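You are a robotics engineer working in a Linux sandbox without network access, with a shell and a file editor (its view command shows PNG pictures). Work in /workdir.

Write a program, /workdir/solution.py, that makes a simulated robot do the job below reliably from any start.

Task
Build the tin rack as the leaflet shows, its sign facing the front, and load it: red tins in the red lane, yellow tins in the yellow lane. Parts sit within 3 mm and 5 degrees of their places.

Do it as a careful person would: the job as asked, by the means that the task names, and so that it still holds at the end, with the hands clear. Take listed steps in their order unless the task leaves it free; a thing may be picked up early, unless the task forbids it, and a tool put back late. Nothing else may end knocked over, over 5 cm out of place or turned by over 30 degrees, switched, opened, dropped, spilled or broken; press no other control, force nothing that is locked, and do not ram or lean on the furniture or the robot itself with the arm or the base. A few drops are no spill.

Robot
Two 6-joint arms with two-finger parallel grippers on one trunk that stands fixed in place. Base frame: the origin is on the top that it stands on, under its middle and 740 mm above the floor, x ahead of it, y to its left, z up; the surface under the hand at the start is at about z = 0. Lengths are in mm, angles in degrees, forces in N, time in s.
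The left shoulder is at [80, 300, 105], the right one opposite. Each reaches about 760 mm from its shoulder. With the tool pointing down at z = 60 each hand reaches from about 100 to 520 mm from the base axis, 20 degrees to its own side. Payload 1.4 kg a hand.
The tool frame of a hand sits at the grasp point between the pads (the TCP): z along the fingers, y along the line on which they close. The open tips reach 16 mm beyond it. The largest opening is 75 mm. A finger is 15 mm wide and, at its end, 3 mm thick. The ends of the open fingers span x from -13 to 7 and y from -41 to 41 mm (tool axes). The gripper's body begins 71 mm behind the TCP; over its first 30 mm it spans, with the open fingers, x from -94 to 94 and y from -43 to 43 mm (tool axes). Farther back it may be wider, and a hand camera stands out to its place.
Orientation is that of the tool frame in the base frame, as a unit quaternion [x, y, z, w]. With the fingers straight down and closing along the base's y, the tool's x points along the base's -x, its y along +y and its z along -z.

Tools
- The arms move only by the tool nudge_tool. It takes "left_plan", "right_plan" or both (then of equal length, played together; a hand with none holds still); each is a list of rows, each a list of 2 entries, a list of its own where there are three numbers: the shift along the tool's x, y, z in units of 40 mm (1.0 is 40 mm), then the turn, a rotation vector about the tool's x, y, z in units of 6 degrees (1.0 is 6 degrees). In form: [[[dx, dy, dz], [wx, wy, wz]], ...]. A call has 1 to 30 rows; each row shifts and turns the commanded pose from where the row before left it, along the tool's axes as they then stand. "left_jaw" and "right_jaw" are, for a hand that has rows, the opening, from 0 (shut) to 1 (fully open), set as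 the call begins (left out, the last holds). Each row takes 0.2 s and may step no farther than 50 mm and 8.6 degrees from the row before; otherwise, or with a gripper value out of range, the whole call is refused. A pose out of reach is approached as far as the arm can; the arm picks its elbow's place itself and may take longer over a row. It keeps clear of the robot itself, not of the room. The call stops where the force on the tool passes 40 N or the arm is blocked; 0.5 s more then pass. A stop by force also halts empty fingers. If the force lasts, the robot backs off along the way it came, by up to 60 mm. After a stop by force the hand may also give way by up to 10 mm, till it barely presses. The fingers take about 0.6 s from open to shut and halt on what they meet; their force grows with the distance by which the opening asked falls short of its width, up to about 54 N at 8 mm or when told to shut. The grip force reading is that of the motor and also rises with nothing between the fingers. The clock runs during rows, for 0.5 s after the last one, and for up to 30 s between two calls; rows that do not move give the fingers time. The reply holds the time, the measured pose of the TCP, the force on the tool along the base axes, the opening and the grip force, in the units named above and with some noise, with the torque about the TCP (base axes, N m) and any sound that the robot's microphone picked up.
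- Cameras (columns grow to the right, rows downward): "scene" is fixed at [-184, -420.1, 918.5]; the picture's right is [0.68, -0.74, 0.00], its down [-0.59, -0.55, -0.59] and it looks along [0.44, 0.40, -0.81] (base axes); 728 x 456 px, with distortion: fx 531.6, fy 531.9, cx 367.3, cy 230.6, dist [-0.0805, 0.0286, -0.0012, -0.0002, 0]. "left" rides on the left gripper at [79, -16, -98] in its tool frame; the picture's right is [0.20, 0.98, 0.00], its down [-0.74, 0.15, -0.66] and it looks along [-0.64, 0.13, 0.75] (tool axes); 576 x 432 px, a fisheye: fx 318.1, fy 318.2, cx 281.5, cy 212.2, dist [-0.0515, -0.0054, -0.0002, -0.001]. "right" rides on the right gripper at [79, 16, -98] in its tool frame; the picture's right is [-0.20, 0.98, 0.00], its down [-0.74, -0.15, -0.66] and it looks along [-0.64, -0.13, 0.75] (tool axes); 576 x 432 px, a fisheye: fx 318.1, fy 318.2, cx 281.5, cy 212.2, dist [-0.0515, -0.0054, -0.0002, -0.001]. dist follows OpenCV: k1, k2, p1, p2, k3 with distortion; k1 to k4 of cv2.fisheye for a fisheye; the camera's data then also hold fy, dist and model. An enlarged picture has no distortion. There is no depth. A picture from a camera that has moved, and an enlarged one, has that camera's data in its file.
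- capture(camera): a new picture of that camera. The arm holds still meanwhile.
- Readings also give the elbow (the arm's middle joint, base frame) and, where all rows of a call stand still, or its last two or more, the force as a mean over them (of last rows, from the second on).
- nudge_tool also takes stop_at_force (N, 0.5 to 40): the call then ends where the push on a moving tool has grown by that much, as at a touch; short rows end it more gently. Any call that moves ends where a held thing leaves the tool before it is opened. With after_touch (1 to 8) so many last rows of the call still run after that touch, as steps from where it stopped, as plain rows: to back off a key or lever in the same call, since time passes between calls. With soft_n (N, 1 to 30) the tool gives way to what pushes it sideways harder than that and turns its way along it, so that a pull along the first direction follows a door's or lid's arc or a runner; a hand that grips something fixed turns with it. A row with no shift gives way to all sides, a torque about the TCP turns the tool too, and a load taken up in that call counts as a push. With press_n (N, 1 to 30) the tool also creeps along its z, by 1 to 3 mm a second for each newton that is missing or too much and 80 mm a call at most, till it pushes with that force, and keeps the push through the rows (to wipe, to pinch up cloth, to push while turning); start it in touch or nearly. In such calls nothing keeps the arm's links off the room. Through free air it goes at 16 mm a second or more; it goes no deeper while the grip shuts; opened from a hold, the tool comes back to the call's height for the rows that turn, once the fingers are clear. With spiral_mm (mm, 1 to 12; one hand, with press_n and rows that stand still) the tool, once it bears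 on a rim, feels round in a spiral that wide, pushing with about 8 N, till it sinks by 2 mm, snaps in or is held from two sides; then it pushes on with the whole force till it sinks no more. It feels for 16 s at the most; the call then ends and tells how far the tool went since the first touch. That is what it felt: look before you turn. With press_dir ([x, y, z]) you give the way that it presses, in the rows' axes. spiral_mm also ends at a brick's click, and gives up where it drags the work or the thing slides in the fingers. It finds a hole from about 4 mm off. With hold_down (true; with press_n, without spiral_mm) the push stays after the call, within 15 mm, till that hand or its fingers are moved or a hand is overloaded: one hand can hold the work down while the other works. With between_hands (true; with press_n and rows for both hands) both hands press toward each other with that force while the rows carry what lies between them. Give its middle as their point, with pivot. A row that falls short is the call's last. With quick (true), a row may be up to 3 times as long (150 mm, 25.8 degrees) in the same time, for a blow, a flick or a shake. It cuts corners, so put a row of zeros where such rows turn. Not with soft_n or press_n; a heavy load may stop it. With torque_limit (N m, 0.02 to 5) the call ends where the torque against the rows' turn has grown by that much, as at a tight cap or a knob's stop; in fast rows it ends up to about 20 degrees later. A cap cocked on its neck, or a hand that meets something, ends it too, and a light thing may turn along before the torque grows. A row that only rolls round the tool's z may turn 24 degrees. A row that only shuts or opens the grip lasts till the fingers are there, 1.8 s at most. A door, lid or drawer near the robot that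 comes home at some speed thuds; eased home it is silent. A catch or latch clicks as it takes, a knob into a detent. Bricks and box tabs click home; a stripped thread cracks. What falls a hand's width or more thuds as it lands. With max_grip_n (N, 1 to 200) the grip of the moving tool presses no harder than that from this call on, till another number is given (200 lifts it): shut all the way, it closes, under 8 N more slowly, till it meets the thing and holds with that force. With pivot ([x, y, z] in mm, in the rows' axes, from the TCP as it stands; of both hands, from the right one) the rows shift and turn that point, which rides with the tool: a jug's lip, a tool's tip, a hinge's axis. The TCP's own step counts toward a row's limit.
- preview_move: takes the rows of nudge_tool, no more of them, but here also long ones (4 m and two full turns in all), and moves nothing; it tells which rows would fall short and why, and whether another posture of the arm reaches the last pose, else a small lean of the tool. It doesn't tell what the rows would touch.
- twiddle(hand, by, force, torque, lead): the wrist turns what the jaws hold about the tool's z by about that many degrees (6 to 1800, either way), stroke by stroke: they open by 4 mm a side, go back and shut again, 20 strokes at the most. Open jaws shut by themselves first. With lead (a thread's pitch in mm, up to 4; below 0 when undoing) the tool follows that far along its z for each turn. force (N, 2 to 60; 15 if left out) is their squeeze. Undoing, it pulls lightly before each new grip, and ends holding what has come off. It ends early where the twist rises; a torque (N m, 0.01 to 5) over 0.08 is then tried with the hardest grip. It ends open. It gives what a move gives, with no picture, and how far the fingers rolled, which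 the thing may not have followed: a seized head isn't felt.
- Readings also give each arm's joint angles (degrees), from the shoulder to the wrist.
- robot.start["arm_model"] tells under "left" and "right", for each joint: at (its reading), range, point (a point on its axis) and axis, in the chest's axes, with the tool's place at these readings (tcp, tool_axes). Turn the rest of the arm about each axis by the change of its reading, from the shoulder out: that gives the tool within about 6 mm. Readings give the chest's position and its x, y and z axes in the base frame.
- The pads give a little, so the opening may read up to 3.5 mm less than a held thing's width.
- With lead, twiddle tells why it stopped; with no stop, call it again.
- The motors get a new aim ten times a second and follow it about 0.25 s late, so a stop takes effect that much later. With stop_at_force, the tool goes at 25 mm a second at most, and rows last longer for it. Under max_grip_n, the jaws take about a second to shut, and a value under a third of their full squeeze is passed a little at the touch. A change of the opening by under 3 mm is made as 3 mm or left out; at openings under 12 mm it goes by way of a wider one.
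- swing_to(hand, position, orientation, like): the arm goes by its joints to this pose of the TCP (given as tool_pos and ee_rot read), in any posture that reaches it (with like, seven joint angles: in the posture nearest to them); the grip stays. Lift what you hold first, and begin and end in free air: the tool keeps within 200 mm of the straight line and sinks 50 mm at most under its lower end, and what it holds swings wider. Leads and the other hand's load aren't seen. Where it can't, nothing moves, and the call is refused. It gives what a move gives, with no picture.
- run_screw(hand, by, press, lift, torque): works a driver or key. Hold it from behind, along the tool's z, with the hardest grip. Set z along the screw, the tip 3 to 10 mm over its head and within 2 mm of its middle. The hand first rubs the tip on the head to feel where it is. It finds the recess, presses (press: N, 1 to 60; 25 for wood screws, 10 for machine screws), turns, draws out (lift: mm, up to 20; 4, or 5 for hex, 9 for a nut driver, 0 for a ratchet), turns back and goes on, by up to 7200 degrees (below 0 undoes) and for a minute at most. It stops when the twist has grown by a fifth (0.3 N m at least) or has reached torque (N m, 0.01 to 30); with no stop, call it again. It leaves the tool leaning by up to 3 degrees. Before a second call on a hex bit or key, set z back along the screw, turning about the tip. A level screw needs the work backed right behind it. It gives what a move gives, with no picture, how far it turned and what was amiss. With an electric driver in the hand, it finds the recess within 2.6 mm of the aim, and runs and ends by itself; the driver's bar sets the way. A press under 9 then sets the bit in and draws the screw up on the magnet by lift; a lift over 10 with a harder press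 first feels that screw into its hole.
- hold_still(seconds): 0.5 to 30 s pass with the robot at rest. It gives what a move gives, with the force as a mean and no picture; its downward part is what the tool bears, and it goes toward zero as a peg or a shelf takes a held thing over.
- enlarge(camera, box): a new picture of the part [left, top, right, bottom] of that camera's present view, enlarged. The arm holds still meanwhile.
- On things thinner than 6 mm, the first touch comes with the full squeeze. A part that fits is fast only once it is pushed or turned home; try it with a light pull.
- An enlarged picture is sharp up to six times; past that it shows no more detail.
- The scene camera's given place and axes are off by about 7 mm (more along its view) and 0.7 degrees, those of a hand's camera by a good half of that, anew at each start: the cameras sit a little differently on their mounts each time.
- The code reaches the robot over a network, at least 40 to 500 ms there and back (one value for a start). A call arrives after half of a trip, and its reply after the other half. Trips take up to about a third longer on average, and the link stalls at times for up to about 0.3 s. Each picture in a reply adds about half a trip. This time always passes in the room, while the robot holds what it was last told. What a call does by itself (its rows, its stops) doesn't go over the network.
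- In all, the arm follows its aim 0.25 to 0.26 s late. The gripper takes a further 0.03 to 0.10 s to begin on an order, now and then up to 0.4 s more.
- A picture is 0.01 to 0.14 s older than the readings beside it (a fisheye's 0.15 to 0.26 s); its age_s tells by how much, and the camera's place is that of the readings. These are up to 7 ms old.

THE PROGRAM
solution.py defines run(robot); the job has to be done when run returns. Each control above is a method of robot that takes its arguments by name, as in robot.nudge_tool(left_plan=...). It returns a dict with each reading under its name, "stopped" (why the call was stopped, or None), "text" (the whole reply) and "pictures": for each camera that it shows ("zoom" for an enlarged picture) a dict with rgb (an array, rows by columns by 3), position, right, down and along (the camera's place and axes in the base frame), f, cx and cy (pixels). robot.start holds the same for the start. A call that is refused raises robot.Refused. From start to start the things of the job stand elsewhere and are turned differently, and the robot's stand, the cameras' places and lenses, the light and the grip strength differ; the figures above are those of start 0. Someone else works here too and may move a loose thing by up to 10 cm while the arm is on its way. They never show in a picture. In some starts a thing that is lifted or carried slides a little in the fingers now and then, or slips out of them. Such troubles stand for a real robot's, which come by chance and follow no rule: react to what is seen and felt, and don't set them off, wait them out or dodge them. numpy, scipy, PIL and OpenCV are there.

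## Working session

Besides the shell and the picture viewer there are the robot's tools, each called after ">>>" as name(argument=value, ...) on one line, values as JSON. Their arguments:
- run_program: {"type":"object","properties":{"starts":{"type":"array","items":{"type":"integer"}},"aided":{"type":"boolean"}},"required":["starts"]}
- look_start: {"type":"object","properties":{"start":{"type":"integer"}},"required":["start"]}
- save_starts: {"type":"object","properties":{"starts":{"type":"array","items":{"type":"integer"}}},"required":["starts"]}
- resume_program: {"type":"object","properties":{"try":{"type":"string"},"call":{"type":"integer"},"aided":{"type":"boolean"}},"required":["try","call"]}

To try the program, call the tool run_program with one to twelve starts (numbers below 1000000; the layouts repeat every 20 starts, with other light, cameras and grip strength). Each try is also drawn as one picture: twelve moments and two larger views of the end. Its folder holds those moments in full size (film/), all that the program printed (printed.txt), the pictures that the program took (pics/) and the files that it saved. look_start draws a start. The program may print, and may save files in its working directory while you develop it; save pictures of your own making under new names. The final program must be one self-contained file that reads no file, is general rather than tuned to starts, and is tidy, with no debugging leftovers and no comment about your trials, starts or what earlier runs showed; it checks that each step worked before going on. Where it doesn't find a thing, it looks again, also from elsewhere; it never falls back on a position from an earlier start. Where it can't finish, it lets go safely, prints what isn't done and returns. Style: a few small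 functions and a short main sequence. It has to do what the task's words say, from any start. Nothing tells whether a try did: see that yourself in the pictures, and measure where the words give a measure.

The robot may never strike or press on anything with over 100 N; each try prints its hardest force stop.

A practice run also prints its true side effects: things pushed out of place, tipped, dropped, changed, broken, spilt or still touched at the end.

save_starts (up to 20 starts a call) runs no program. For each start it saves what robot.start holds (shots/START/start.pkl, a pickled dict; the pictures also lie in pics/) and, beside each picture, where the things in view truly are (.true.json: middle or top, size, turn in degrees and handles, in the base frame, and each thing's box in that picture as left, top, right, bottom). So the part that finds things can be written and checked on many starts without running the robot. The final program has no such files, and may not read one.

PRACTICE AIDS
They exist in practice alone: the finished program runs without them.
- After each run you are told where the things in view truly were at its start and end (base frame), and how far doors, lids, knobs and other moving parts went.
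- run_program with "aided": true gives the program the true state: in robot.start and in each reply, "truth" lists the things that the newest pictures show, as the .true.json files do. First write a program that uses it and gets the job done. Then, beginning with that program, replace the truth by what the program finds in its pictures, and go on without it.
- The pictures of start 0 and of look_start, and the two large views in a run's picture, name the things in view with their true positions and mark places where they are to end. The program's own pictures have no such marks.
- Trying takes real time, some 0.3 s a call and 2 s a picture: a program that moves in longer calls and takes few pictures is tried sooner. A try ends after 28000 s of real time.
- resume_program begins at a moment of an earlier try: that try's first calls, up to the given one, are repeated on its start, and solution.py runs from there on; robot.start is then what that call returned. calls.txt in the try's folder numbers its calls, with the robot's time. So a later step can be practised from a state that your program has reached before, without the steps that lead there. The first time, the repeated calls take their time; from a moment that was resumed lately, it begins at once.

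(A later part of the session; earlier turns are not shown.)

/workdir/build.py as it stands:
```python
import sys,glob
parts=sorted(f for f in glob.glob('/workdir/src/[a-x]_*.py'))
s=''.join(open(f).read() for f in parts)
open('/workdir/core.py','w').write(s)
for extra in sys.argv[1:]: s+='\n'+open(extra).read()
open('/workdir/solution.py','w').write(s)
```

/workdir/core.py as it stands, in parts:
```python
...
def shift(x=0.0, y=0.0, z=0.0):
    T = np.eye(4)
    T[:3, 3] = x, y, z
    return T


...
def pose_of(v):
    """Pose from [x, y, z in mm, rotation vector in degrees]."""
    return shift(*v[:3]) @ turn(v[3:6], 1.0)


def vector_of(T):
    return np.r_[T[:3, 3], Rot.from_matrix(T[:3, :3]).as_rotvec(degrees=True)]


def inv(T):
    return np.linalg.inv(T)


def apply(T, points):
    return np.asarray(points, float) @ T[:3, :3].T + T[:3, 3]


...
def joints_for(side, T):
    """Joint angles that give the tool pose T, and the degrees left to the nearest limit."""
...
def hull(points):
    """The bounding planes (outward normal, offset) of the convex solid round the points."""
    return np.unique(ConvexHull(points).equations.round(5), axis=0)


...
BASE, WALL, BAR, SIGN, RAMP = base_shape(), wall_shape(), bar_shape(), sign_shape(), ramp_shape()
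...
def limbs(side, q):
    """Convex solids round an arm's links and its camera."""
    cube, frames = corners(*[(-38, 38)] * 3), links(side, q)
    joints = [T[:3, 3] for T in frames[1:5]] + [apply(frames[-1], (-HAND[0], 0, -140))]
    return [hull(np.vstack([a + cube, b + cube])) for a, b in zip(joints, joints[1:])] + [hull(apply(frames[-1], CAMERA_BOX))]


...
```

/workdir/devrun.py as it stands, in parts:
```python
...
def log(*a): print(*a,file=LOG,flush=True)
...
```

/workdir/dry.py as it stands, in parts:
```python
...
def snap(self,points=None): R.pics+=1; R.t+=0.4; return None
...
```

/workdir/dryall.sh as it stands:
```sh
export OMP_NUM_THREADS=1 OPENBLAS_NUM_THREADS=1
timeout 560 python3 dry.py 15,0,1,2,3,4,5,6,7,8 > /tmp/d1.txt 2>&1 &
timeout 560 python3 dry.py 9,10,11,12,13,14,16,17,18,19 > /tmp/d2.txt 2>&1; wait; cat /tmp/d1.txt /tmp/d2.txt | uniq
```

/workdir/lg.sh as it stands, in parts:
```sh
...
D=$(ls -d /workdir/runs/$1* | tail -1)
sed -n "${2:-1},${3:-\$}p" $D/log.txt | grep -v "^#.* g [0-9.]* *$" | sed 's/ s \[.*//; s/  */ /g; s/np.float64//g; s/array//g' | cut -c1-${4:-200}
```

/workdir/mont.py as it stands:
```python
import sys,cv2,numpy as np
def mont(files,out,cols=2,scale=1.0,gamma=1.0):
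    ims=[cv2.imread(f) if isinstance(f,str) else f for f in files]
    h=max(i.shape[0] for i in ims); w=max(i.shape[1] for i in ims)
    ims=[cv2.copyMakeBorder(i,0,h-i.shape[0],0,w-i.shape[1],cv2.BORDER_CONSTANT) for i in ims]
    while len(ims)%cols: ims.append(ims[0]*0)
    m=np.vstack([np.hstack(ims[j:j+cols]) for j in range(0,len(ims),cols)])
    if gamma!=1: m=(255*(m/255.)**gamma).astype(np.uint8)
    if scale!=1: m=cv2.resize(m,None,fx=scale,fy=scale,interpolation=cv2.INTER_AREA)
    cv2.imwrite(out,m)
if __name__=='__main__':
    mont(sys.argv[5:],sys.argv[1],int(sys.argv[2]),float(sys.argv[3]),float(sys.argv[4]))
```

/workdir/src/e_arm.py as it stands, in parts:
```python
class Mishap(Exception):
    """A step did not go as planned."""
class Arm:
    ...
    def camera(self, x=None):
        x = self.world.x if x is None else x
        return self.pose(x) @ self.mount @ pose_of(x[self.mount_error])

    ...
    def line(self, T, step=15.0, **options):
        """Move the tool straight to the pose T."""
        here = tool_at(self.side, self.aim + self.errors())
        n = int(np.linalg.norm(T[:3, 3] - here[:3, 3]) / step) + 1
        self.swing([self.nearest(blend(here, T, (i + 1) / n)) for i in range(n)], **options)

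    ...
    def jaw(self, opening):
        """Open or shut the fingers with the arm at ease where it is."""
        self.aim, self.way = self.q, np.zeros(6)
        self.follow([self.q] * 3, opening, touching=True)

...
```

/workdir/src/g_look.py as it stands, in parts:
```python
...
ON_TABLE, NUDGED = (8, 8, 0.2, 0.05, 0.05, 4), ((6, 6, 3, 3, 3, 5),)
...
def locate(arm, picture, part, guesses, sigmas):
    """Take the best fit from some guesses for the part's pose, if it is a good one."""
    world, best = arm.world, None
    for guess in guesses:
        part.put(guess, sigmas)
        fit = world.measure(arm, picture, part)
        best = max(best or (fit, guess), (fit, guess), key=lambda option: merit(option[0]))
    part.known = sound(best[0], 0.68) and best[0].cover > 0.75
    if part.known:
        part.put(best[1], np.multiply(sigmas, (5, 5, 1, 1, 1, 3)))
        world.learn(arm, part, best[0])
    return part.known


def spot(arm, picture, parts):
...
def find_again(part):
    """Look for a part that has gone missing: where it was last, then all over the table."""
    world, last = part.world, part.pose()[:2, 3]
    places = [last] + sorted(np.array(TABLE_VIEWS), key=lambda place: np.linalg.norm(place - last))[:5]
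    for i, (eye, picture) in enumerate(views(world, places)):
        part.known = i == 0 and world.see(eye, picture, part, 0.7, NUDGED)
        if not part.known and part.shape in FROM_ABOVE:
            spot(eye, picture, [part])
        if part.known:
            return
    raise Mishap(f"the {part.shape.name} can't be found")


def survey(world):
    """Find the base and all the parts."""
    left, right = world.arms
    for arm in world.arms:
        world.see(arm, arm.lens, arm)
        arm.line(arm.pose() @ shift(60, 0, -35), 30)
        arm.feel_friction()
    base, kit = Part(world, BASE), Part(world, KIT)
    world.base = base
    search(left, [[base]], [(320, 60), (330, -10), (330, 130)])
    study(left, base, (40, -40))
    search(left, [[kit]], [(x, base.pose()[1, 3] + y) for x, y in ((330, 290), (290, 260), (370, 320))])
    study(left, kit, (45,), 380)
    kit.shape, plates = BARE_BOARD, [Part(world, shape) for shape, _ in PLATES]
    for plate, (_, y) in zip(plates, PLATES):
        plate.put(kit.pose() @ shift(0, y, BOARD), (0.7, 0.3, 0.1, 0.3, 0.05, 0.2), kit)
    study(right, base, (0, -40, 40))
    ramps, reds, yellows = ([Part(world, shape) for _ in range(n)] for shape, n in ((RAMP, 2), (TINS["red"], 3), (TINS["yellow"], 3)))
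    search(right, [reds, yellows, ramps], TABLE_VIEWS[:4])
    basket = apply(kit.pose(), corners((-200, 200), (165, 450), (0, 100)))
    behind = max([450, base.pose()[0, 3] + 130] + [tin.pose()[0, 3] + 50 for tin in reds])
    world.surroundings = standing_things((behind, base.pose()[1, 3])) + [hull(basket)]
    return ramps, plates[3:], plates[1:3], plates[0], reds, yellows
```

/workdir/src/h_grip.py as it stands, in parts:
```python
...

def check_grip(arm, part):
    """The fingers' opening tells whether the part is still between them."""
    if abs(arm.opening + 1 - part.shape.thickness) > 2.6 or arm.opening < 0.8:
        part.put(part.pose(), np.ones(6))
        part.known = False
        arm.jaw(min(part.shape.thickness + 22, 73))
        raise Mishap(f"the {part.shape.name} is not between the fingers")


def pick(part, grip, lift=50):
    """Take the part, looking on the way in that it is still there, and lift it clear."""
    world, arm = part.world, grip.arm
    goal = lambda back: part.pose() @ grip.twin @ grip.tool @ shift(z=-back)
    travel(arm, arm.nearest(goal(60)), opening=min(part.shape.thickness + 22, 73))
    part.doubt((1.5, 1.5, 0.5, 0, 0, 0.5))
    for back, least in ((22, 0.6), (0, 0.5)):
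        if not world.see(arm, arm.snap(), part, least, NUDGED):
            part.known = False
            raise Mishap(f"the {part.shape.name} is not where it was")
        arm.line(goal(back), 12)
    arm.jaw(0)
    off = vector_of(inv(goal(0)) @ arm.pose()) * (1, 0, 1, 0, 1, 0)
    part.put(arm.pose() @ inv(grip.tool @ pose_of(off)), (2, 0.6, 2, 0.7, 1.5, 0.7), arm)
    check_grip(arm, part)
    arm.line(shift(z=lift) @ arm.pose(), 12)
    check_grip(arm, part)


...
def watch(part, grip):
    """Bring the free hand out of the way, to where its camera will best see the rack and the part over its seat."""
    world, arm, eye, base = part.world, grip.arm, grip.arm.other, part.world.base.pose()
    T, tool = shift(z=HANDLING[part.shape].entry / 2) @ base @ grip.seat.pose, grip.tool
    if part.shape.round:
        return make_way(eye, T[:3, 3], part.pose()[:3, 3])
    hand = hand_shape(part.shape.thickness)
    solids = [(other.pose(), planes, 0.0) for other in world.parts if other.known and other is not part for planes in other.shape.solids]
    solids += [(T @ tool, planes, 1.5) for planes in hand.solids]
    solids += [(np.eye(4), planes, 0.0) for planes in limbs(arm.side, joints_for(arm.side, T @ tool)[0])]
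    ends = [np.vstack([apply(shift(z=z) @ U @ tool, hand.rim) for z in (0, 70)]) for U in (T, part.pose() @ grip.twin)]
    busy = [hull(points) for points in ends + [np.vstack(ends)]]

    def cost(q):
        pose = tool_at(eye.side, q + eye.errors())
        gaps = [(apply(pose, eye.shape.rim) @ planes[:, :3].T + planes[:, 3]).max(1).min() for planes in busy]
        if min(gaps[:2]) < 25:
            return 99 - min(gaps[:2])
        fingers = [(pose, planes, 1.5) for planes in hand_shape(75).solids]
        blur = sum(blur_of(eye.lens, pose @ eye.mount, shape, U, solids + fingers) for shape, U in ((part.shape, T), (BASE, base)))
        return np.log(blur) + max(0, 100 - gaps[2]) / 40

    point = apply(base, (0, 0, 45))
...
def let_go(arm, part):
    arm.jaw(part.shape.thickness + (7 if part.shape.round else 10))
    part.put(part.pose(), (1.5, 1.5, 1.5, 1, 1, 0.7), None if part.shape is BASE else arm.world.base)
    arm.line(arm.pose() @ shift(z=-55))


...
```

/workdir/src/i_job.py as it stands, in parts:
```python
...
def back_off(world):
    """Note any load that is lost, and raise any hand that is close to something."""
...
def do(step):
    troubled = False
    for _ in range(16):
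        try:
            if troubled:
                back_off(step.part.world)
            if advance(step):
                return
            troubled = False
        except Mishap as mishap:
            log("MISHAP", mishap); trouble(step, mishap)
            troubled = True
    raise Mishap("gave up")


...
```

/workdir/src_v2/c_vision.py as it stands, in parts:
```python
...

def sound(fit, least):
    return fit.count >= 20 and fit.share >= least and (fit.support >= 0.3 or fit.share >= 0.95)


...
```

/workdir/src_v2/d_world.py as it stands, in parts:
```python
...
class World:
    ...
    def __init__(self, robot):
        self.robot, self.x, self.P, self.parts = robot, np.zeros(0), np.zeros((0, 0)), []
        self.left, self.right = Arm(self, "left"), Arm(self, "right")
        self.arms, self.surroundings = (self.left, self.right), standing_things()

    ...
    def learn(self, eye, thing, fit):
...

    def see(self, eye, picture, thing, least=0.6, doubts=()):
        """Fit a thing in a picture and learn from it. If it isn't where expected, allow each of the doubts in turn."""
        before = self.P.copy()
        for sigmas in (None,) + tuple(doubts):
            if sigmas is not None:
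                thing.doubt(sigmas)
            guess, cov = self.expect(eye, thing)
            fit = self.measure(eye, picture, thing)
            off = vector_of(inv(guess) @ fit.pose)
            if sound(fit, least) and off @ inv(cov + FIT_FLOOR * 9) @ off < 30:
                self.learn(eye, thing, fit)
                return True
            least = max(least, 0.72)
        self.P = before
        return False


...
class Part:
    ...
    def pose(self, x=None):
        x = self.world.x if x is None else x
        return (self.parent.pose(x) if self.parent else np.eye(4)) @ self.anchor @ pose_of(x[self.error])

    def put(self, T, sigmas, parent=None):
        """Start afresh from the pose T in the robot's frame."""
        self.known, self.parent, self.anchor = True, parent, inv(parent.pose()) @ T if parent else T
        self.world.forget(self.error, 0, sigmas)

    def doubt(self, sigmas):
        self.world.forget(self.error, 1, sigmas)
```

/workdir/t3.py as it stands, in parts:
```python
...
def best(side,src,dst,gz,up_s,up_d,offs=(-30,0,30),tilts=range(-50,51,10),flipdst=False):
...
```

```bash
cd /workdir; python3 - <<'E'
def sub(p,a,b,n=1):
    p='src/'+p; s=open(p).read(); assert s.count(a)>=1,(p,a); open(p,'w').write(s.replace(a,b) if n==0 else s.replace(a,b,n))
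# looser acceptance on the way in to a grip
sub('c_vision.py','''def sound(fit, least):
    return fit.count >= 20 and fit.share >= least and (fit.support >= 0.3 or fit.share >= 0.95)''',
'''def sound(fit, least, sure=0.95):
    """Enough edges match, and either they pin the pose down in every direction or nearly all of them match."""
    return fit.count >= 20 and fit.share >= least and (fit.support >= 0.3 or fit.share >= sure)''')
sub('d_world.py','least=0.6, doubts=()):','least=0.6, doubts=(), sure=0.95):')
sub('d_world.py','if sound(fit, least) and off','if sound(fit, least, sure) and off')
sub('d_world.py','''self.robot, self.x, self.P, self.parts = robot, np.zeros(0), np.zeros((0, 0)), []''',
'''self.robot, self.x, self.P, self.parts, self.troubles = robot, np.zeros(0), np.zeros((0, 0)), [], 0''')
sub('g_look.py','world.base = base\n','world.base, world.kit = base, kit\n')
sub('h_grip.py','''    part.doubt((1.5, 1.5, 0.5, 0, 0, 0.5))
    for back, least in ((22, 0.6), (0, 0.5)):
        if not world.see(arm, arm.snap(), part, least, NUDGED):
            part.known = False
            raise Mishap(f"the {part.shape.name} is not where it was")
        arm.line(goal(back), 12)
    arm.jaw(0)
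    off = vector_of(inv(goal(0)) @ arm.pose()) * (1, 0, 1, 0, 1, 0)
    part.put(arm.pose() @ inv(grip.tool @ pose_of(off)), (2, 0.6, 2, 0.7, 1.5, 0.7), arm)
    check_grip(arm, part)
    arm.line(shift(z=lift) @ arm.pose(), 12)
    check_grip(arm, part)
''','''    in_rails = part.parent is world.kit
    part.doubt((1.5, 1.5, 0.5, 0, 0, 0.5))
    for back, least in ((22, 0.6), (0, 0.5)):
        picture = arm.snap()
        if not (world.see(arm, picture, part, least, () if in_rails else NUDGED) or world.see(arm, picture, part, sure=0.8)):
            part.known = False
            raise Mishap(f"the {part.shape.name} is not where it was")
        arm.line(goal(back), 12)
    arm.jaw(0)
    check_grip(arm, part)
    start, off = arm.pose(), vector_of(inv(goal(0)) @ arm.pose()) * (1, 0, 1, 0, 1, 0)
    if in_rails:
        arm.line(shift(z=22) @ start, 12, touching=True)
        log("rise", (arm.pose() - start)[:3, 3])
        if arm.pose()[2, 3] < start[2, 3] + 12:
            arm.line(start, 12, touching=True)
            release(arm, part.shape.thickness + 16)
            world.kit.doubt(ON_TABLE)
            part.known = False
            raise Mishap(f"the {part.shape.name} sticks in its rails")
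    part.put(arm.pose() @ inv(grip.tool @ pose_of(off)), (2, 0.6, 2, 0.7, 1.5, 0.7), arm)
    arm.line(shift(z=lift) @ start, 12)
    check_grip(arm, part)
''')
sub('h_grip.py','''def pick(part, grip, lift=50):''','''def release(arm, opening):
    arm.jaw(opening)
    arm.line(arm.pose() @ shift(z=-55))


def pick(part, grip, lift=50):''')
sub('h_grip.py','''    arm.jaw(part.shape.thickness + (7 if part.shape.round else 10))
    part.put(part.pose(), (1.5, 1.5, 1.5, 1, 1, 0.7), None if part.shape is BASE else arm.world.base)
    arm.line(arm.pose() @ shift(z=-55))
''','''    part.put(part.pose(), (1.5, 1.5, 1.5, 1, 1, 0.7), None if part.shape is BASE else arm.world.base)
    release(arm, part.shape.thickness + (7 if part.shape.round else 10))
''')
sub('h_grip.py','''    solids += [(np.eye(4), planes, 0.0) for planes in limbs(arm.side, joints_for(arm.side, T @ tool)[0])]
    ends = [np.vstack([apply(shift(z=z) @ U @ tool, hand.rim) for z in (0, 70)]) for U in (T, part.pose() @ grip.twin)]
    busy = [hull(points) for points in ends + [np.vstack(ends)]]
''','''    working = limbs(arm.side, joints_for(arm.side, T @ tool)[0])
    solids += [(np.eye(4), planes, 0.0) for planes in working]
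    ends = [np.vstack([apply(shift(z=z) @ U @ tool, hand.rim) for z in (0, 70)]) for U in (T, part.pose() @ grip.twin)]
    busy, berth = [hull(np.vstack(ends))] + [hull(points) for points in ends] + working, 60 + 20 * min(world.troubles, 3)
''')
sub('h_grip.py','''        if min(gaps[:2]) < 25:
            return 99 - min(gaps[:2])
''','''        if min(gaps[1:]) < berth:
            return 99 + berth - min(gaps[1:])
''')
sub('h_grip.py','''        return np.log(blur) + max(0, 100 - gaps[2]) / 40
''','''        stale = world.troubles > 0 and np.linalg.norm((pose @ eye.mount - eye.camera())[:3, 3]) < 80
        return np.log(blur) + max(0, 100 - gaps[0]) / 40 + 0.5 * stale
''')
sub('i_job.py','''    troubled = False
    for _ in range(16):
        try:
            if troubled:
                back_off(step.part.world)
''','''    world, troubled = step.part.world, False
    world.troubles = 0
    for _ in range(16):
        try:
            if troubled:
                back_off(world)
''')
sub('i_job.py','''            troubled = True
''','''            world.troubles, troubled = world.troubles + 1, True
''')
sub('g_look.py','''    world, best = arm.world, None
    for guess in guesses:''','''    world, best, before = arm.world, None, (part.parent, part.anchor, arm.world.x.copy(), arm.world.P.copy())
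    for guess in guesses:''')
sub('g_look.py','''        world.learn(arm, part, best[0])
    return part.known''','''        world.learn(arm, part, best[0])
    else:
        part.parent, part.anchor, world.x, world.P = before
    return part.known''')
sub('g_look.py','''        part.known = i == 0 and world.see(eye, picture, part, 0.7, NUDGED)
''','''        upright = part.shape is BASE or part.parent is world.kit
        part.known = i % len(places) == 0 and world.see(eye, picture, part, 0.7, (ON_TABLE,) if upright else NUDGED)
''')
E
sed -i 's/def check_grip(arm, part):/def check_grip(arm, part):/' src/h_grip.py; grep -n "rise\|kit" dry.py | head; python3 build.py devrun.py; bash dryall.sh
```

```text
15 ok sim 496 calls 218 pics 107 cpu 22
0 ok sim 491 calls 212 pics 107 cpu 21
1 ok sim 492 calls 212 pics 107 cpu 24
2 ok sim 468 calls 201 pics 104 cpu 24
3 ok sim 511 calls 221 pics 108 cpu 26
4 ok sim 495 calls 211 pics 112 cpu 25
5 ok sim 507 calls 219 pics 109 cpu 24
6 ok sim 464 calls 202 pics 105 cpu 25
7 ok sim 588 calls 252 pics 117 cpu 28
8 ok sim 484 calls 211 pics 107 cpu 26
9 ok sim 513 calls 220 pics 110 cpu 24
10 ok sim 495 calls 212 pics 112 cpu 24
11 ok sim 532 calls 232 pics 110 cpu 25
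12 ok sim 492 calls 214 pics 107 cpu 28
13 ok sim 499 calls 213 pics 115 cpu 26
14 ok sim 563 calls 239 pics 119 cpu 27
16 ok sim 466 calls 202 pics 104 cpu 24
17 ok sim 473 calls 203 pics 105 cpu 26
18 ok sim 482 calls 211 pics 106 cpu 24
19 ok sim 494 calls 213 pics 106 cpu 25
```

```bash
cd /workdir; python3 - <<'E'
def sub(p,a,b,n=1):
    p='src/'+p; s=open(p).read(); assert s.count(a)>=1,(p,a); open(p,'w').write(s.replace(a,b) if n==0 else s.replace(a,b,n))
sub('h_grip.py','''        part.put(part.pose(), np.ones(6))
        part.known = False
''','''        if part.parent is arm:
            part.put(part.pose(), np.ones(6))
        part.known = False
''')
E
python3 build.py devrun.py
cat > sm.sh <<'E'
#!/bin/bash
# sm.sh RUNDIRPREFIX : one line per step
for D in $(ls -d /workdir/runs/$1*); do echo "## $D"
python3 - $D <<'P'
import sys,re
out=''
for l in open(sys.argv[1]+'/log.txt'):
    l=re.sub(r'\s+',' ',l.strip())
    if l.startswith('=='): print(out); w=l.split(); out=f'{w[2]}@{w[4]}/{w[6]}s'
    elif l.startswith('grip'): out+=' '+l.split(' [')[0][5:]
    elif l.startswith('watch'): out+=' w'+l.split()[1]
    elif l.startswith('change'): out+=' c'+l.split()[1]
    elif l.startswith('felt'): out+=' F'+l.split()[-1]
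    elif l.startswith('seen'): out+=' S'+l.split()[-1]
    elif l.startswith('home?') and float(l.split()[-2])<100: out+=' H'+'/'.join(l.split()[-2:])+('' if 'True' in l else '?')
    elif l.startswith(('MISHAP','SYNC','turn','NOTE')): out+=' '+l[:90]
    elif l.startswith('PREVIEW'): out+=' P'
    elif re.match(r'o\d+',l) and ' base ' not in l and out:
        m=re.match(r'(o\d+) (\w) (.*?) ([\d.]+)/([\d.]+)/(\d+) d \[(.*?)\]',l); d=[float(x) for x in m.group(7).split()]
        if float(m.group(4))<0.7 or max(map(abs,d[:3]))>5.5 and 'c' in out[-7:]+'c' and float(m.group(4))>0 and max(map(abs,d))>6.5: out+=f' <{m.group(1)}{m.group(2)} {m.group(3)[:4]} {m.group(4)}/{m.group(5)} {[round(x) for x in d]}>'.replace(', ',',')
print(out)
P
done
E
chmod +x sm.sh; ./sm.sh 025_start35
```

```text
## /workdir/runs/025_start35

0@45/91s turn -94.24204749574986 [200. 40.33 26. ] [300. 24.33 -2. ] 16.685038407000107 right ramp 0.75 w4.9 c1.4 F0.5 S1.2 H1.3/0.9
1@94/180s ramp 0.75 w2.16 c1.99 F-0.4 S-0.6 H0.3/-0.6
2@121/233s wall 1.0 w1.7 c0.7 F-0.6 S-0.2 H0.7/-1.0
3@145/280s wall 1.0 w1.78 c1.37 F-0.9 S-0.9 H0.8/-0.7
4@172/340s wall 1.0 w2.18 c3.28 c1.83 F-0.3 S-0.5 H0.6/-0.5
5@204/407s cross bar 0.88 w2.65 <o058l wall 0.00/0.00 [0,0,0,0,0,0]> c0.94 F-0.2 S0.3 H1.0/-0.7
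6@228/457s cross bar 0.87 w4.0 <o064r wall 0.69/0.34 [0,0,0,0,0,0]> c3.58 <o066r wall 0.69/0.34 [0,0,0,0,0,0]> c1.6 F0.6 S0.8 H0.8/0.1
7@258/526s sign 0.62 w5.22 c2.75 F-0.3 S0.3 H1.6/-0.4
8@280/573s red tin 0.84 <o079r cros 0.63/0.27 [0,0,0,0,0,0]> <o079r wall 0.00/0.00 [0,0,0,0,0,0]> <o080r wall 0.00/0.00 [0,0,0,0,0,0]> c4.28 <o081r wall 0.00/0.00 [0,0,0,0,0,0]> c0.69 F-0.6 <o082r wall 0.00/0.00 [0,0,0,0,0,0]> S-1.2 <o083r wall 0.00/0.00 [0,0,0,0,0,0]> H1.6/0.7
9@308/632s red tin 0.88 <o086r wall 0.00/0.00 [0,0,0,0,0,0]> <o087r wall 0.00/0.00 [0,0,0,0,0,0]> c1.48 F-1.7 <o088r wall 0.00/0.00 [0,0,0,0,0,0]> S-1.9 <o089r wall 0.00/0.00 [0,0,0,0,0,0]> H1.0/-0.2
10@334/692s red tin 0.46 <o092r wall 0.00/0.00 [0,0,0,0,0,0]> <o093r wall 0.00/0.00 [0,0,0,0,0,0]> c3.14 <o094r wall 0.00/0.00 [0,0,0,0,0,0]> c0.79 F-1.5 <o095r wall 0.00/0.00 [0,0,0,0,0,0]> S-3.7 <o096r wall 0.00/0.00 [0,0,0,0,0,0]> H2.1/0.4
11@359/750s yellow tin 0.85 <o099r wall 0.00/0.00 [0,0,0,0,0,0]> <o100r wall 0.00/0.00 [0,0,0,0,0,0]> c2.39 F2.0 <o101r cros 0.53/0.10 [0,0,0,0,0,0]> <o101r wall 0.00/0.00 [0,0,0,0,0,0]> S1.2 H2.1/-0.1
12@383/813s yellow tin 0.88 <o106r wall 0.00/0.00 [0,0,0,0,0,0]> <o106r wall 0.52/0.10 [0,0,0,0,0,0]> c1.98 F0.8 <o107r wall 0.00/0.00 [0,0,0,0,0,0]> S-1.2 H2.2/-0.3
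13@409/872s yellow tin 0.47 <o112r wall 0.00/0.00 [0,0,0,0,0,0]> c2.87 F0.1 <o113r wall 0.62/0.11 [0,0,0,0,0,0]> S-0.1 H1.8/-0.5
14@433/924s
```

>>> run_program(starts=[41,42,43])

```text
start 41: the program ran to its end; ended at 1119 s after 731 calls; force stops 0; side effects: none; picture: runs/027_start41/film.png
truly, at the start (base frame, mm): tin rack base middle [353.0, 121.0, 11.0], turned -81.0 degrees; lane wall middle [332.0, 523.0, 51.0], turned -96.0 degrees; lane wall middle [327.0, 477.0, 51.0], turned -96.0 degrees; lane wall middle [322.0, 432.0, 51.0], turned -96.0 degrees; cross bar middle [318.0, 386.0, 27.0], turned -6.0 degrees; cross bar middle [313.0, 340.0, 27.0], turned -6.0 degrees; lane ramp middle [341.0, -285.0, 25.0], turned -89.0 degrees; lane ramp middle [331.0, -379.0, 24.0], turned 126.0 degrees; tomato paste tin middle [251.0, -104.0, 36.0], turned -90.0 degrees; tomato paste tin middle [339.0, -104.0, 36.0], turned -90.0 degrees; tomato paste tin middle [427.0, -103.0, 36.0], turned -90.0 degrees; chilli paste tin middle [252.0, -204.0, 36.0], turned -90.0 degrees; chilli paste tin middle [340.0, -204.0, 36.0], turned -90.0 degrees; chilli paste tin middle [428.0, -203.0, 36.0], turned -91.0 degrees; rack sign middle [308.0, 294.0, 27.0], turned -6.0 degrees; tin board middle [340.0, -217.0, 9.0], turned -89.0 degrees
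truly, at the end (base frame, mm): tin rack base middle [353.0, 122.0, 11.0], turned -81.0 degrees; lane wall middle [375.0, 44.0, 54.0], turned -81.0 degrees; lane wall middle [362.0, 123.0, 54.0], turned -81.0 degrees; lane wall middle [350.0, 202.0, 54.0], turned -81.0 degrees; cross bar middle [453.0, 138.0, 85.0], turned -81.0 degrees; cross bar middle [271.0, 109.0, 61.0], turned -81.0 degrees; lane ramp middle [353.0, 162.0, 31.0], turned -81.0 degrees; lane ramp middle [366.0, 83.0, 31.0], turned -81.0 degrees; tomato paste tin middle [398.0, 169.0, 70.0], turned 9.0 degrees; tomato paste tin middle [294.0, 154.0, 59.0], turned 9.0 degrees; tomato paste tin middle [346.0, 160.0, 65.0], turned 9.0 degrees; chilli paste tin middle [411.0, 90.0, 70.0], turned 9.0 degrees; chilli paste tin middle [359.0, 82.0, 65.0], turned 9.0 degrees; chilli paste tin middle [307.0, 72.0, 59.0], turned 9.0 degrees; rack sign middle [243.0, 104.0, 29.0], turned -81.0 degrees; tin board middle [340.0, -217.0, 9.0], turned -90.0 degrees
  step 7 call 415 the sign doesn't go in
  step 7 call 511 the sign doesn't go in
  step 8 call 538 the red tin is not where it was
  step 13 call 699 the yellow tin is not where it was
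done, real 1631

start 42: the program ran to its end; ended at 625 s after 462 calls; force stops 0; side effects: none; picture: runs/027_start42/film.png
truly, at the start (base frame, mm): tin rack base middle [304.0, 98.0, 11.0], turned -103.0 degrees; lane wall middle [350.0, 523.0, 51.0], turned -90.0 degrees; lane wall middle [349.0, 477.0, 51.0], turned -90.0 degrees; lane wall middle [349.0, 431.0, 51.0], turned -90.0 degrees; cross bar middle [349.0, 385.0, 27.0], turned 0.0 degrees; cross bar middle [348.0, 339.0, 27.0], turned 0.0 degrees; lane ramp middle [342.0, -280.0, 25.0], turned -92.0 degrees; lane ramp middle [356.0, -366.0, 25.0], turned -92.0 degrees; tomato paste tin middle [260.0, -97.0, 36.0], turned -96.0 degrees; tomato paste tin middle [348.0, -99.0, 36.0], turned -96.0 degrees; tomato paste tin middle [436.0, -102.0, 36.0], turned -96.0 degrees; chilli paste tin middle [257.0, -196.0, 36.0], turned -96.0 degrees; chilli paste tin middle [345.0, -199.0, 36.0], turned -96.0 degrees; chilli paste tin middle [433.0, -202.0, 36.0], turned -96.0 degrees; rack sign middle [348.0, 293.0, 27.0], turned 0.0 degrees; tin board middle [344.0, -212.0, 9.0], turned -92.0 degrees
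truly, at the end (base frame, mm): tin rack base middle [304.0, 98.0, 11.0], turned -103.0 degrees; lane wall middle [296.0, 17.0, 54.0], turned -103.0 degrees; lane wall middle [314.0, 95.0, 54.0], turned -103.0 degrees; lane wall middle [331.0, 174.0, 54.0], turned -103.0 degrees; cross bar middle [403.0, 75.0, 85.0], turned -103.0 degrees; cross bar middle [223.0, 115.0, 61.0], turned -103.0 degrees; lane ramp middle [320.0, 135.0, 31.0], turned -103.0 degrees; lane ramp middle [302.0, 57.0, 31.0], turned -103.0 degrees; tomato paste tin middle [364.0, 126.0, 70.0], turned -13.0 degrees; tomato paste tin middle [312.0, 136.0, 65.0], turned -13.0 degrees; tomato paste tin middle [261.0, 148.0, 59.0], turned -13.0 degrees; chilli paste tin middle [346.0, 47.0, 70.0], turned -13.0 degrees; chilli paste tin middle [295.0, 57.0, 65.0], turned -13.0 degrees; chilli paste tin middle [244.0, 71.0, 59.0], turned -13.0 degrees; rack sign middle [196.0, 122.0, 29.0], turned -103.0 degrees; tin board middle [344.0, -212.0, 9.0], turned -92.0 degrees
  step 9 call 324 the rack is not where it was
done, real 1004

start 43: the program ran to its end; ended at 641 s after 490 calls; force stops 0; side effects: rack red2 is still touched; picture: runs/027_start43/film.png
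truly, at the start (base frame, mm): tin rack base middle [318.0, 132.0, 11.0], turned -85.0 degrees; lane wall middle [333.0, 517.0, 51.0], turned -88.0 degrees; lane wall middle [335.0, 471.0, 51.0], turned -88.0 degrees; lane wall middle [337.0, 425.0, 51.0], turned -88.0 degrees; cross bar middle [339.0, 379.0, 27.0], turned 2.0 degrees; cross bar middle [341.0, 333.0, 27.0], turned 2.0 degrees; lane ramp middle [556.0, -334.0, 16.0], turned 80.0 degrees; lane ramp middle [287.0, -364.0, 23.0], turned -10.0 degrees; tomato paste tin middle [239.0, -76.0, 36.0], turned -83.0 degrees; tomato paste tin middle [327.0, -73.0, 36.0], turned -83.0 degrees; tomato paste tin middle [415.0, -69.0, 36.0], turned -83.0 degrees; chilli paste tin middle [243.0, -176.0, 36.0], turned -83.0 degrees; chilli paste tin middle [331.0, -173.0, 36.0], turned -83.0 degrees; chilli paste tin middle [419.0, -169.0, 36.0], turned -83.0 degrees; rack sign middle [343.0, 287.0, 27.0], turned 2.0 degrees; plywood parts board middle [338.0, 402.0, 15.0], turned -88.0 degrees
truly, at the end (base frame, mm): tin rack base middle [318.0, 132.0, 11.0], turned -85.0 degrees; lane wall middle [334.0, 53.0, 54.0], turned -85.0 degrees; lane wall middle [328.0, 133.0, 54.0], turned -85.0 degrees; lane wall middle [320.0, 213.0, 54.0], turned -85.0 degrees; cross bar middle [419.0, 141.0, 85.0], turned 95.0 degrees; cross bar middle [236.0, 125.0, 61.0], turned -85.0 degrees; lane ramp middle [327.0, 93.0, 31.0], turned -85.0 degrees; lane ramp middle [320.0, 172.0, 31.0], turned -85.0 degrees; tomato paste tin middle [239.0, -76.0, 36.0], turned -67.0 degrees; tomato paste tin middle [327.0, -73.0, 36.0], turned -70.0 degrees; tomato paste tin middle [280.0, 161.0, 121.0], turned -64.0 degrees; chilli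 paste tin middle [243.0, -176.0, 36.0], turned -67.0 degrees; chilli paste tin middle [331.0, -173.0, 36.0], turned -73.0 degrees; chilli paste tin middle [419.0, -169.0, 36.0], turned -78.0 degrees; rack sign middle [207.0, 123.0, 29.0], turned -85.0 degrees; plywood parts board middle [338.0, 403.0, 15.0], turned -87.0 degrees
  step 8 call 452 the red tin in the hand can't be made out
  step 8 call 458 the red tin in the hand can't be made out
  step 8 call 486 the red tin has turned in the fingers
  step 8 call 490 the red tin has turned in the fingers
STOPPED at step 8
```

```bash
cd /workdir; sed -i "s/ and ' base ' not in l and out:/ and ' base ' not in l and out and not (' wall ' in l and int(out.split('@')[0].split('m')[0])>4) and not (' cross ' in l and int(out.split('@')[0].split('m')[0])>7):/" sm.sh; ./sm.sh 027 | cut -c1-900
```

```text
## /workdir/runs/027_start41

0@43/109s ramp 0.75 w6.68 c2.45 F4.9 S6.4 c0.77 F0.4 S1.1 H1.4/0.0
1@76/191s ramp 0.4 w1.81 H73.9/5.1 ramp 0.75 w1.65 c3.73 c1.29 F-0.9 S-0.5 H0.7/-0.3
2@120/294s wall 1.0 w1.91 c1.35 F2.3 S5.3 c2.25 F7.2 c1.02 F7.9 c1.29 F7.6 c1.09 F0.1 S0.3 H1.0/-0.9
3@191/465s wall 1.0 w1.41 c0.68 F-0.6 S-0.4 H0.5/-0.7
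4@213/514s wall 1.0 w2.24 c1.24 F7.0 c1.38 F7.7 c0.72 F5.5 S6.0 c1.31 F0.0 S-0.0 H0.7/-0.3
5@270/658s cross bar 0.87 w2.72 c1.77 F-0.2 S0.3 H0.5/0.1
6@298/720s cross bar 0.87 w5.99 c0.89 F-0.2 S-0.1 H0.7/-0.8
7@328/783s sign 0.62 w6.95 c0.9 F10.9 c0.89 F11.6 c1.29 F11.0 c1.06 F11.2 c1.52 F11.2 c2.04 F11.7 c1.13 F11.3 c1.52 F11.5 c1.47 F11.7 MISHAP the sign doesn't go in
7m1@415/992s H4.8/41.9 w8.13 c1.42 F9.2 c2.59 F8.0 c1.94 F7.3 c1.55 F7.0 c1.33 F7.0 c9.08 c3.15 c2.28 F6.9 c2.8 F5.4 S5.4 c2.61 F5.5 S5.7 c1.58 F5.9 S5.9 MISHAP the sign doesn't go in
7m2@511/1233s H7.2/35.1 w7.03 c1.14 F-1.0 S-1.2 H0.4/-1.0
8@531/1275s red tin -0.24 <o139l red  0.66/0.36 [13,21,3,0,0,-4]> <o140l red  0.05/0.02 [0,0,0,0,0,0]> <o140l red  0.56/0.24 [2,-12,-7,0,0,-1]> <o140l red  0.05/0.02 [0,0,0,0,0,0]> MISHAP the red tin is not where it was
8m1@538/1294s <o141l red  0.15/0.06 [1,1,0,0,0,0]> <o141l red  0.40/0.10 [-3,-13,0,0,0,-2]> <o142l red  0.89/0.68 [9,1,0,0,0,-3]> <o142l red  0.94/0.86 [-9,-1,0,0,0,-4]> red tin 0.76 <o143r red  0.64/0.23 [-4,-3,-1,0,0,1]> <o144r red  0.67/0.48 [-1,0,0,0,0,0]> c2.94 F1.6 S-0.0 H1.7/0.4
9@578/1358s red tin 0.36 <o150r red  0.61/0.40 [-1,-1,0,0,0,0]> c3.07 c1.13 F0.3 <o154r red  0.68/0.39 [0,0,0,0,0,0]> S0.1 H1.2/-0.3
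10@608/1407s red tin 0.56 <o156l red  0.68/0.46 [3,4,1,0,0,1]> c4.12 c2.19 F-3.3 S-3.5 H2.8/0.5
11@638/1467s yellow tin 0.76 c1.69 F-1.3 S-1.2 <o168r yell 0.67/0.51 [0,0,0,0,0,0]> H0.6/0.0
12@668/1518s yellow tin 0.88 <o170r yell 0.65/0.33 [1,1,-1,0,0,0]> c1.28 F-0.4 S-1.0 H1.0/-0.1
13@694/1561s yellow tin 0.31 <o176r yell 0.54/0.15 [0,0,0,0,0,0]> <o176r yell 0.54/0.15 [0,0,0,0,0,0]> MISHAP the yellow tin is not where it was
13m1@699/1571s yellow tin 0.31 c2.32 F0.1 S-0.6 H1.0/0.1
14@727/1624s
## /workdir/runs/027_start42

0@40/88s ramp 0.75 w6.44 c1.36 F0.3 S0.3 H1.9/0.3
1@65/146s ramp 0.75 w1.82 c1.52 F-0.7 S-0.1 H0.7/-0.1
2@90/201s wall 1.0 w1.73 c0.97 F-1.3 S-0.3 H1.6/0.1
3@118/262s wall 1.0 w1.64 c1.41 F-1.2 S-0.6 H1.1/0.0
4@148/320s wall 1.0 w2.43 c4.08 c1.45 F3.3 S5.2 c0.72 F0.6 S0.9 H0.8/-0.4
5@191/413s cross bar 0.87 w3.28 c2.35 F-0.8 S-1.2 H2.0/-1.3
6@221/480s cross bar 0.87 w4.11 c2.51 F0.2 S0.2 H1.5/-1.5
7@248/540s sign 0.62 w5.01 c2.56 F9.7 c1.36 F-0.7 S0.2 H1.8/-0.2
8@281/623s red tin 0.88 c1.1 F0.9 S-0.4 H1.0/0.8
9@308/682s red tin 0.88 MISHAP the rack is not where it was
9m1@324/712s c2.06 F-0.7 S-1.5 H1.2/-0.7
10@352/772s red tin 0.34 <o091r red  0.68/0.48 [1,0,-2,0,0,0]> <o092r red  0.54/0.35 [1,1,1,0,0,0]> c2.91 F-1.5 S-2.5 H1.1/-0.0
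11@379/829s yellow tin 0.88 c2.2 F-0.4 S-0.7 <o102r yell 0.61/0.35 [-1,-1,-1,0,-3,-1]> H2.3/0.8
12@404/890s yellow tin 0.88 <o104r yell 0.47/0.06 [0,1,0,0,0,0]> c1.93 F-1.4 S-1.5 H0.6/-0.2
13@431/945s yellow tin 0.4 <o110r yell 0.59/0.20 [0,-1,0,0,0,0]> c1.39 F-1.7 S-1.6 H2.9/-0.8
14@458/999s
## /workdir/runs/027_start43

0@45/103s ramp 0.4 w3.89 ramp 0.75 w2.33 c3.29 c0.86 F4.4 S4.9 c1.74 F5.8 <o028r ramp 0.69/0.14 [0,0,0,0,0,0]> c1.41 F0.5 S0.4 H1.3/0.1
1@114/253s ramp 0.15 w1.87 ramp 0.21 w1.93 H73.9/5.0 ramp 0.75 w1.69 c1.82 F5.2 c2.99 F6.6 <o045r ramp 0.60/0.17 [0,0,0,0,0,0]> c1.14 F-0.1 S0.1 H0.7/-0.3
2@188/399s wall 1.0 w1.71 c3.77 c0.94 F0.2 S-0.6 H0.8/-0.7
3@220/463s wall 1.0 w1.73 c3.64 c0.63 F-1.3 S-0.7 H0.5/-0.6
4@252/528s wall 1.0 w2.13 c4.82 c1.82 F-0.8 S-0.4 H0.6/-0.2
5@286/601s cross bar 0.88 w3.07 c4.12 c1.26 F-0.2 S-0.2 H1.8/-0.4
6@322/686s cross bar 0.87 w3.86 <o086r cros 0.10/0.05 [0,0,2,0,1,0]> <o086r cros 0.14/0.04 [-9,-2,4,0,6,-1]> <o086r cros 0.96/0.88 [5,1,-16,0,-21,0]> c6.91 c1.24 F12.0 c1.25 F11.4 c1.33 F0.4 <o095r cros 0.69/0.32 [0,0,0,0,0,0]> S-0.0 H0.7/-0.8
7@379/813s sign 0.63 w5.16 c1.66 F-0.4 S-0.7 H1.4/-0.6
8@406/866s red tin 0.78 <o104r red  0.64/0.36 [2,2,-2,0,0,0]> <o105r red  0.67/0.54 [1,0,0,0,0,0]> c1.8 F40.9 c2.18 F39.6 <o109r red  0.27/0.07 [0,0,0,0,0,0]> c5.73 c0.53 F35.0 <o111r red  0.17/0.11 [0,0,-1,0,0,0]> <o111r red  0.50/0.24 [1,0,9,0,1,0]> <o111r red  0.57/0.25 [1,0,9,0,2,0]> MISHAP the red tin in the hand can't be made out
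8m1@452/966s H24.4/59.5 <o112r red  0.31/0.13 [0,0,-1,0,0,0]> <o113r red  0.00/0.00 [0,0,0,0,0,0]> <o113r red  0.45/0.07 [0,0,0,0,0,0]> <o113r red  0.69/0.33 [0,0,-2,0,-1,0]> MISHAP the red tin in the hand can't be made out
8m2@458/979s H38.5/88.9 c5.39 <o116r red  0.69/0.35 [0,0,0,0,0,0]> c2.21 F36.9 <o117r red  0.50/0.16 [-1,0,-2,0,-1,0]> c2.71 F35.0 MISHAP the red tin has turned in the fingers
8m3@486/1036s H31.7/66.6 <o118r red  0.29/0.23 [0,0,-1,0,0,0]> MISHAP the red tin has turned in the fingers
8m4@490/1042s
```

```bash
cd /workdir; sed -n '/checkpoint 7 /,/checkpoint 7m1/p' runs/027_start41/log.txt | grep -v "^#\|^hover" | sed 's/  */ /g' | cut -c1-170 | head -48; sed -n '/checkpoint 7m2 /,/checkpoint 8 /p' runs/027_start41/log.txt | grep -v "^#\|^hover" | sed 's/  */ /g' | cut -c1-170; cat zoomfit.py
```

```text
== checkpoint 7 call 328 real 783 {'nudg': 534, 'prev': 33, 'capt': 96, 'enla': 79}
home? True [-179.87 95.23 -3.91 0.11 0.11 75.21] 284.0 -4.1
grip sign 0.62 [16. 0. 31.] [ 0. 0. -1.] [0. 1. 0.] [ 0. -111.85 13. 0. 0. 0. ] left
watch 6.95 [22.48 -7.64 95.7 63.67 29.56 44.62]
 o087 l sign 0.94/0.62/87 d [-2.35 0.3 -0.46 0. 0.27 0. ] s [2.93 1.97 1.56 0.33 0.48 0.65] 0.1s
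 o088 l sign 0.97/0.89/96 d [-0.98 -0.54 0.16 0.01 0.08 -0.09] s [2.09 0.52 1.41 0.32 0.42 0.18] 0.0s
rise [ 0.22 0.36 20.45]
 o089 r base 0.99/0.95/205 d [ 0.09 -1.16 -1.23 -0.24 -0.03 0.04] s [1.52 2.83 3.32 0.49 0.18 0.28] 0.1s
 o089 r sign 0.95/0.65/55 d [ 0.72 0.73 0.37 -0.14 -0. -0.08] s [3.07 1.61 2.86 0.75 1.72 0.8 ] 0.0s
 o090 r base 0.96/0.74/137 d [ 0.17 -0.06 0.13 -0.02 0.01 -0.01] s [0.77 1.6 1.86 0.27 0.12 0.08] 0.1s
 o090 r sign 0.98/0.65/55 d [ 0.88 0.45 0.06 -0.03 -0.13 0.04] s [3.2 1.07 2.37 0.34 1.4 0.35] 0.0s
 o091 l base 0.73/0.58/79 d [ 2.48 0.22 2.46 0.2 -0.47 -0.08] s [2.5 0.69 1.85 0.22 0.42 0.33] 0.2s
 o091 l sign 0.99/0.95/69 d [ 0.02 -0.38 1.32 -0.13 0.76 0.17] s [2.15 0.58 1.99 0.26 1.24 0.37] 0.0s
change 0.9
entry (0, 0) [-0.05 0.57 6.78 0.18 0.09 0.1 ] lean 0.0
felt [-3.55 0.45 9.81 0.55 0.89 -0.08] 10.9
 o092 r base 0.94/0.79/150 d [ 0.08 -0.03 -0.03 -0.04 0.02 0.04] s [0.92 1.55 1.72 0.25 0.12 0.22] 0.1s
 o092 r sign 0.98/0.95/55 d [ 0.78 0.19 -0.08 0.04 -0.14 -0.07] s [3.39 1.3 2.41 0.31 1.29 0.35] 0.0s
 o093 l base 0.75/0.10/76 d [ 0.85 0.43 2.03 0.16 -0.23 -0.18] s [2.66 0.48 2.02 0.21 0.47 0.24] 0.3s
 o093 l sign 0.99/0.94/69 d [ 0.18 -0.1 0.84 -0.01 0.31 0.05] s [2.21 0.19 1.67 0.18 1.1 0.18] 0.0s
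change 0.89
entry (1.5, 1) [ 2.1 1.22 6.25 0.04 0.29 -0.23] lean 0.0
felt [ 1.44 0.75 10.75 0.14 0.73 -0.39] 11.6
 o094 r base 0.99/0.93/135 d [ 0.06 -0.12 0.11 -0.02 0.03 0.01] s [0.94 1.26 1.35 0.19 0.12 0.23] 0.1s
 o094 r sign 0.95/0.62/43 d [ 0.28 0. 0.01 0.03 -0.03 -0.02] s [3.33 1.14 2.28 0.28 1.23 0.3 ] 0.0s
 o095 l base 0.40/0.10/106 d [-1.68 0.29 -0.9 -0.04 0.27 -0.02] s [2.81 0.36 2.06 0.21 0.49 0.22] 0.2s
 o095 l sign 0.99/0.94/69 d [ 0.05 -0. 0.14 -0.04 -0.04 -0. ] s [2.33 0.16 1.56 0.15 1.09 0.15] 0.0s
change 1.29
entry (-1.5, -1) [-1.52 -1.36 6.99 -0.06 0.23 -0.09] lean 0.0
felt [-3.86 -0.61 10.07 0.54 0.77 -0.02] 11.0
 o096 r base 0.98/0.86/132 d [ 0.06 -0.05 0.1 -0.03 0.02 0.03] s [1.03 1.81 2.01 0.29 0.13 0.23] 0.1s
 o096 r sign 0.98/0.64/54 d [ 0.44 0.27 0.07 0.09 -0.03 -0.03] s [3.49 1.16 2.27 0.29 1.21 0.28] 0.0s
 o097 l base 0.72/0.06/57 d [ 0.71 0.31 -0. 0.03 -0.06 -0.08] s [2.84 0.4 2.09 0.21 0.51 0.22] 0.3s
 o097 l sign 0.99/0.94/69 d [ 0.16 -0.03 0.37 0.02 0.06 -0. ] s [2.41 0.14 1.48 0.13 1.06 0.14] 0.0s
change 1.06
entry (1.5, -1) [ 1.54 -1.1 6.31 -0.09 0.12 0.12] lean -0.0
felt [-0.88 -0.91 10.17 0.52 0.82 -0.15] 11.2
 o098 r base 0.95/0.77/153 d [-0. -0.08 0.06 -0.02 0.02 0.03] s [1.02 1.82 2.06 0.3 0.14 0.23] 0.1s
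 o098 r sign 0.96/0.89/54 d [ 0.11 0.26 -0.12 0.01 0.09 0.03] s [3.44 1.19 2.21 0.27 1.18 0.32] 0.0s
 o099 l base 0.78/0.11/83 d [ 1.71 0.57 2.56 0.19 -0.34 -0.26] s [2.92 0.49 2.14 0.21 0.51 0.25] 0.3s
 o099 l sign 1.00/1.00/67 d [ 0.03 -0.01 0.06 -0.03 -0.04 -0. ] s [2.43 0.13 1.42 0.12 1.02 0.13] 0.0s
change 1.52
entry (-1.5, 1) [-0.92 0.31 5.88 0.05 -0.2 0.12] lean 0.0
felt [-2.21 0.53 10.51 0.18 0.52 -0.3 ] 11.2
 o100 r base 0.87/0.67/168 d [-0.15 -0.28 -0.1 -0.04 0.01 0.03] s [0.95 1.79 2.02 0.29 0.13 0.23] 0.1s
 o100 r sign 0.96/0.64/54 d [ 0.41 0.14 0.01 0.11 -0.11 -0.01] s [3.5 1.48 2.39 0.32 1.17 0.37] 0.0s
 o101 l base 0.77/0.14/78 d [ 0.64 0.61 2.42 0.2 -0.24 -0.22] s [3.18 0.58 2.27 0.23 0.56 0.25] 0.3s
 o101 l sign 0.99/0.94/67 d [ 0.08 -0.03 0.23 0. 0.09 0. ] s [2.5 0.12 1.39 0.11 1.02 0.12] 0.0s
== checkpoint 7m2 call 511 real 1233 {'nudg': 868, 'prev': 37, 'capt': 143, 'enla': 128}
home? True [-6.06 3.23 33.91 0.65 0.97 -0.48] 7.2 35.1
watch 7.03 [ 28.73 -17.34 101.29 61.83 21.35 39.03]
 o134 r base 1.00/0.87/206 d [-0.94 0.69 0.89 0.04 0.07 0.19] s [1.97 2.69 3.31 0.43 0.22 0.36] 0.2s
 o134 r sign 0.86/0.53/72 d [-3.11 -0.79 3.22 0.17 -1.01 -0.18] s [3.17 1.25 2.4 0.35 1.14 0.29] 0.1s
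 o135 r base 0.99/0.87/164 d [ 0.15 0.09 -0.1 -0.03 -0.01 -0. ] s [0.84 1.38 1.8 0.23 0.13 0.08] 0.1s
 o135 r sign 0.93/0.74/67 d [ 0.52 0.02 -0.89 0.06 -0.22 0.06] s [1.97 0.8 1.79 0.26 0.91 0.23] 0.1s
 o136 l base 0.77/0.16/73 d [ 0.75 0.54 1.29 0.11 -0.16 -0.15] s [2.07 0.41 1.58 0.19 0.42 0.19] 0.3s
 o136 l sign 1.00/1.00/68 d [-0.39 -0.01 -0.42 -0. 0.31 -0.01] s [1.91 0.06 1.42 0.05 0.7 0.05] 0.0s
change 1.14
entry (0, 0) [ 0.66 -0.29 7.18 0.1 0.22 -0.11] lean 0.0
felt [-0.8 -0.21 -1.56 0.2 0.46 -0.2 ] -1.0
 o137 r base 0.99/0.86/115 d [ 0.1 0.06 0.16 -0.02 0.01 -0.05] s [0.95 1.64 2.08 0.26 0.13 0.21] 0.1s
 o137 r sign 1.00/1.00/27 d [ 0.66 0.25 0.11 0.09 -0.22 -0. ] s [2.65 1.28 2.02 0.29 0.94 0.27] 0.0s
seen [-0.11 -0.02 -1.48 0.29 0.24 -0.16] -1.2
 o138 r base 0.98/0.87/140 d [ 0.04 0.01 0.17 -0.02 0.01 0.01] s [0.63 1.3 1.83 0.23 0.12 0.09] 0.1s
 o138 r sign 1.00/1.00/61 d [ 0.04 0.25 0.09 -0.12 0.1 0.02] s [1.54 1.51 1.54 1. 1. 0.7 ] 0.0s
home? True [-0.07 0.23 -1.4 0.17 0.35 -0.14] 0.4 -1.0
== checkpoint 8 call 531 real 1275 {'nudg': 898, 'prev': 38, 'capt': 145, 'enla': 135}
from devlib import *
# zoomfit.py RUN scale k1 k2 ... : crops round fitted shapes -> v/m0.png
D=glob.glob('/workdir/runs/'+sys.argv[1]+'*')[0]; out=[]; s=float(sys.argv[2]); W,H=int(os.environ.get('W',330)),int(os.environ.get('H',280))
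for k in sys.argv[3:]:
    m=load(f'{D}/m{k}.pkl'); sh=m['shape']
    im=canvas(m['pic'],s); uv=m['picture'].project(apply(m['pose'],sh.rim)); uv=np.clip(uv,0,m['pic']['rgb'].shape[1::-1]); c=((uv.min(0)+uv.max(0))/2*s).astype(int)
    e=facing_edges(m['picture'],sh,m['pose'])
    for u,v in m['picture'].project(apply(m['pose'],e[::2,:3])): cv2.circle(im,(int((u+.5)*s),int((v+.5)*s)),1,(0,255,0),-1)
    im=cv2.copyMakeBorder(im,500,500,500,500,0); out.append(im[c[1]+500-H:c[1]+500+H,c[0]+500-W:c[0]+500+W])
if len(out)>2 and len(out)%2: out.append(out[0]*0)
cv2.imwrite('v/m0.png',np.hstack(out) if len(out)<3 else np.vstack([np.hstack(out[:len(out)//2]),np.hstack(out[len(out)//2:])]))
```

```bash
cd /workdir; python3 mont.py v/m0.png 2 0.75 1 runs/027_start41/o092.jpg runs/027_start41/o093.jpg runs/027_start41/o134.jpg runs/027_start41/o136.jpg
```

```text
(no output)
```

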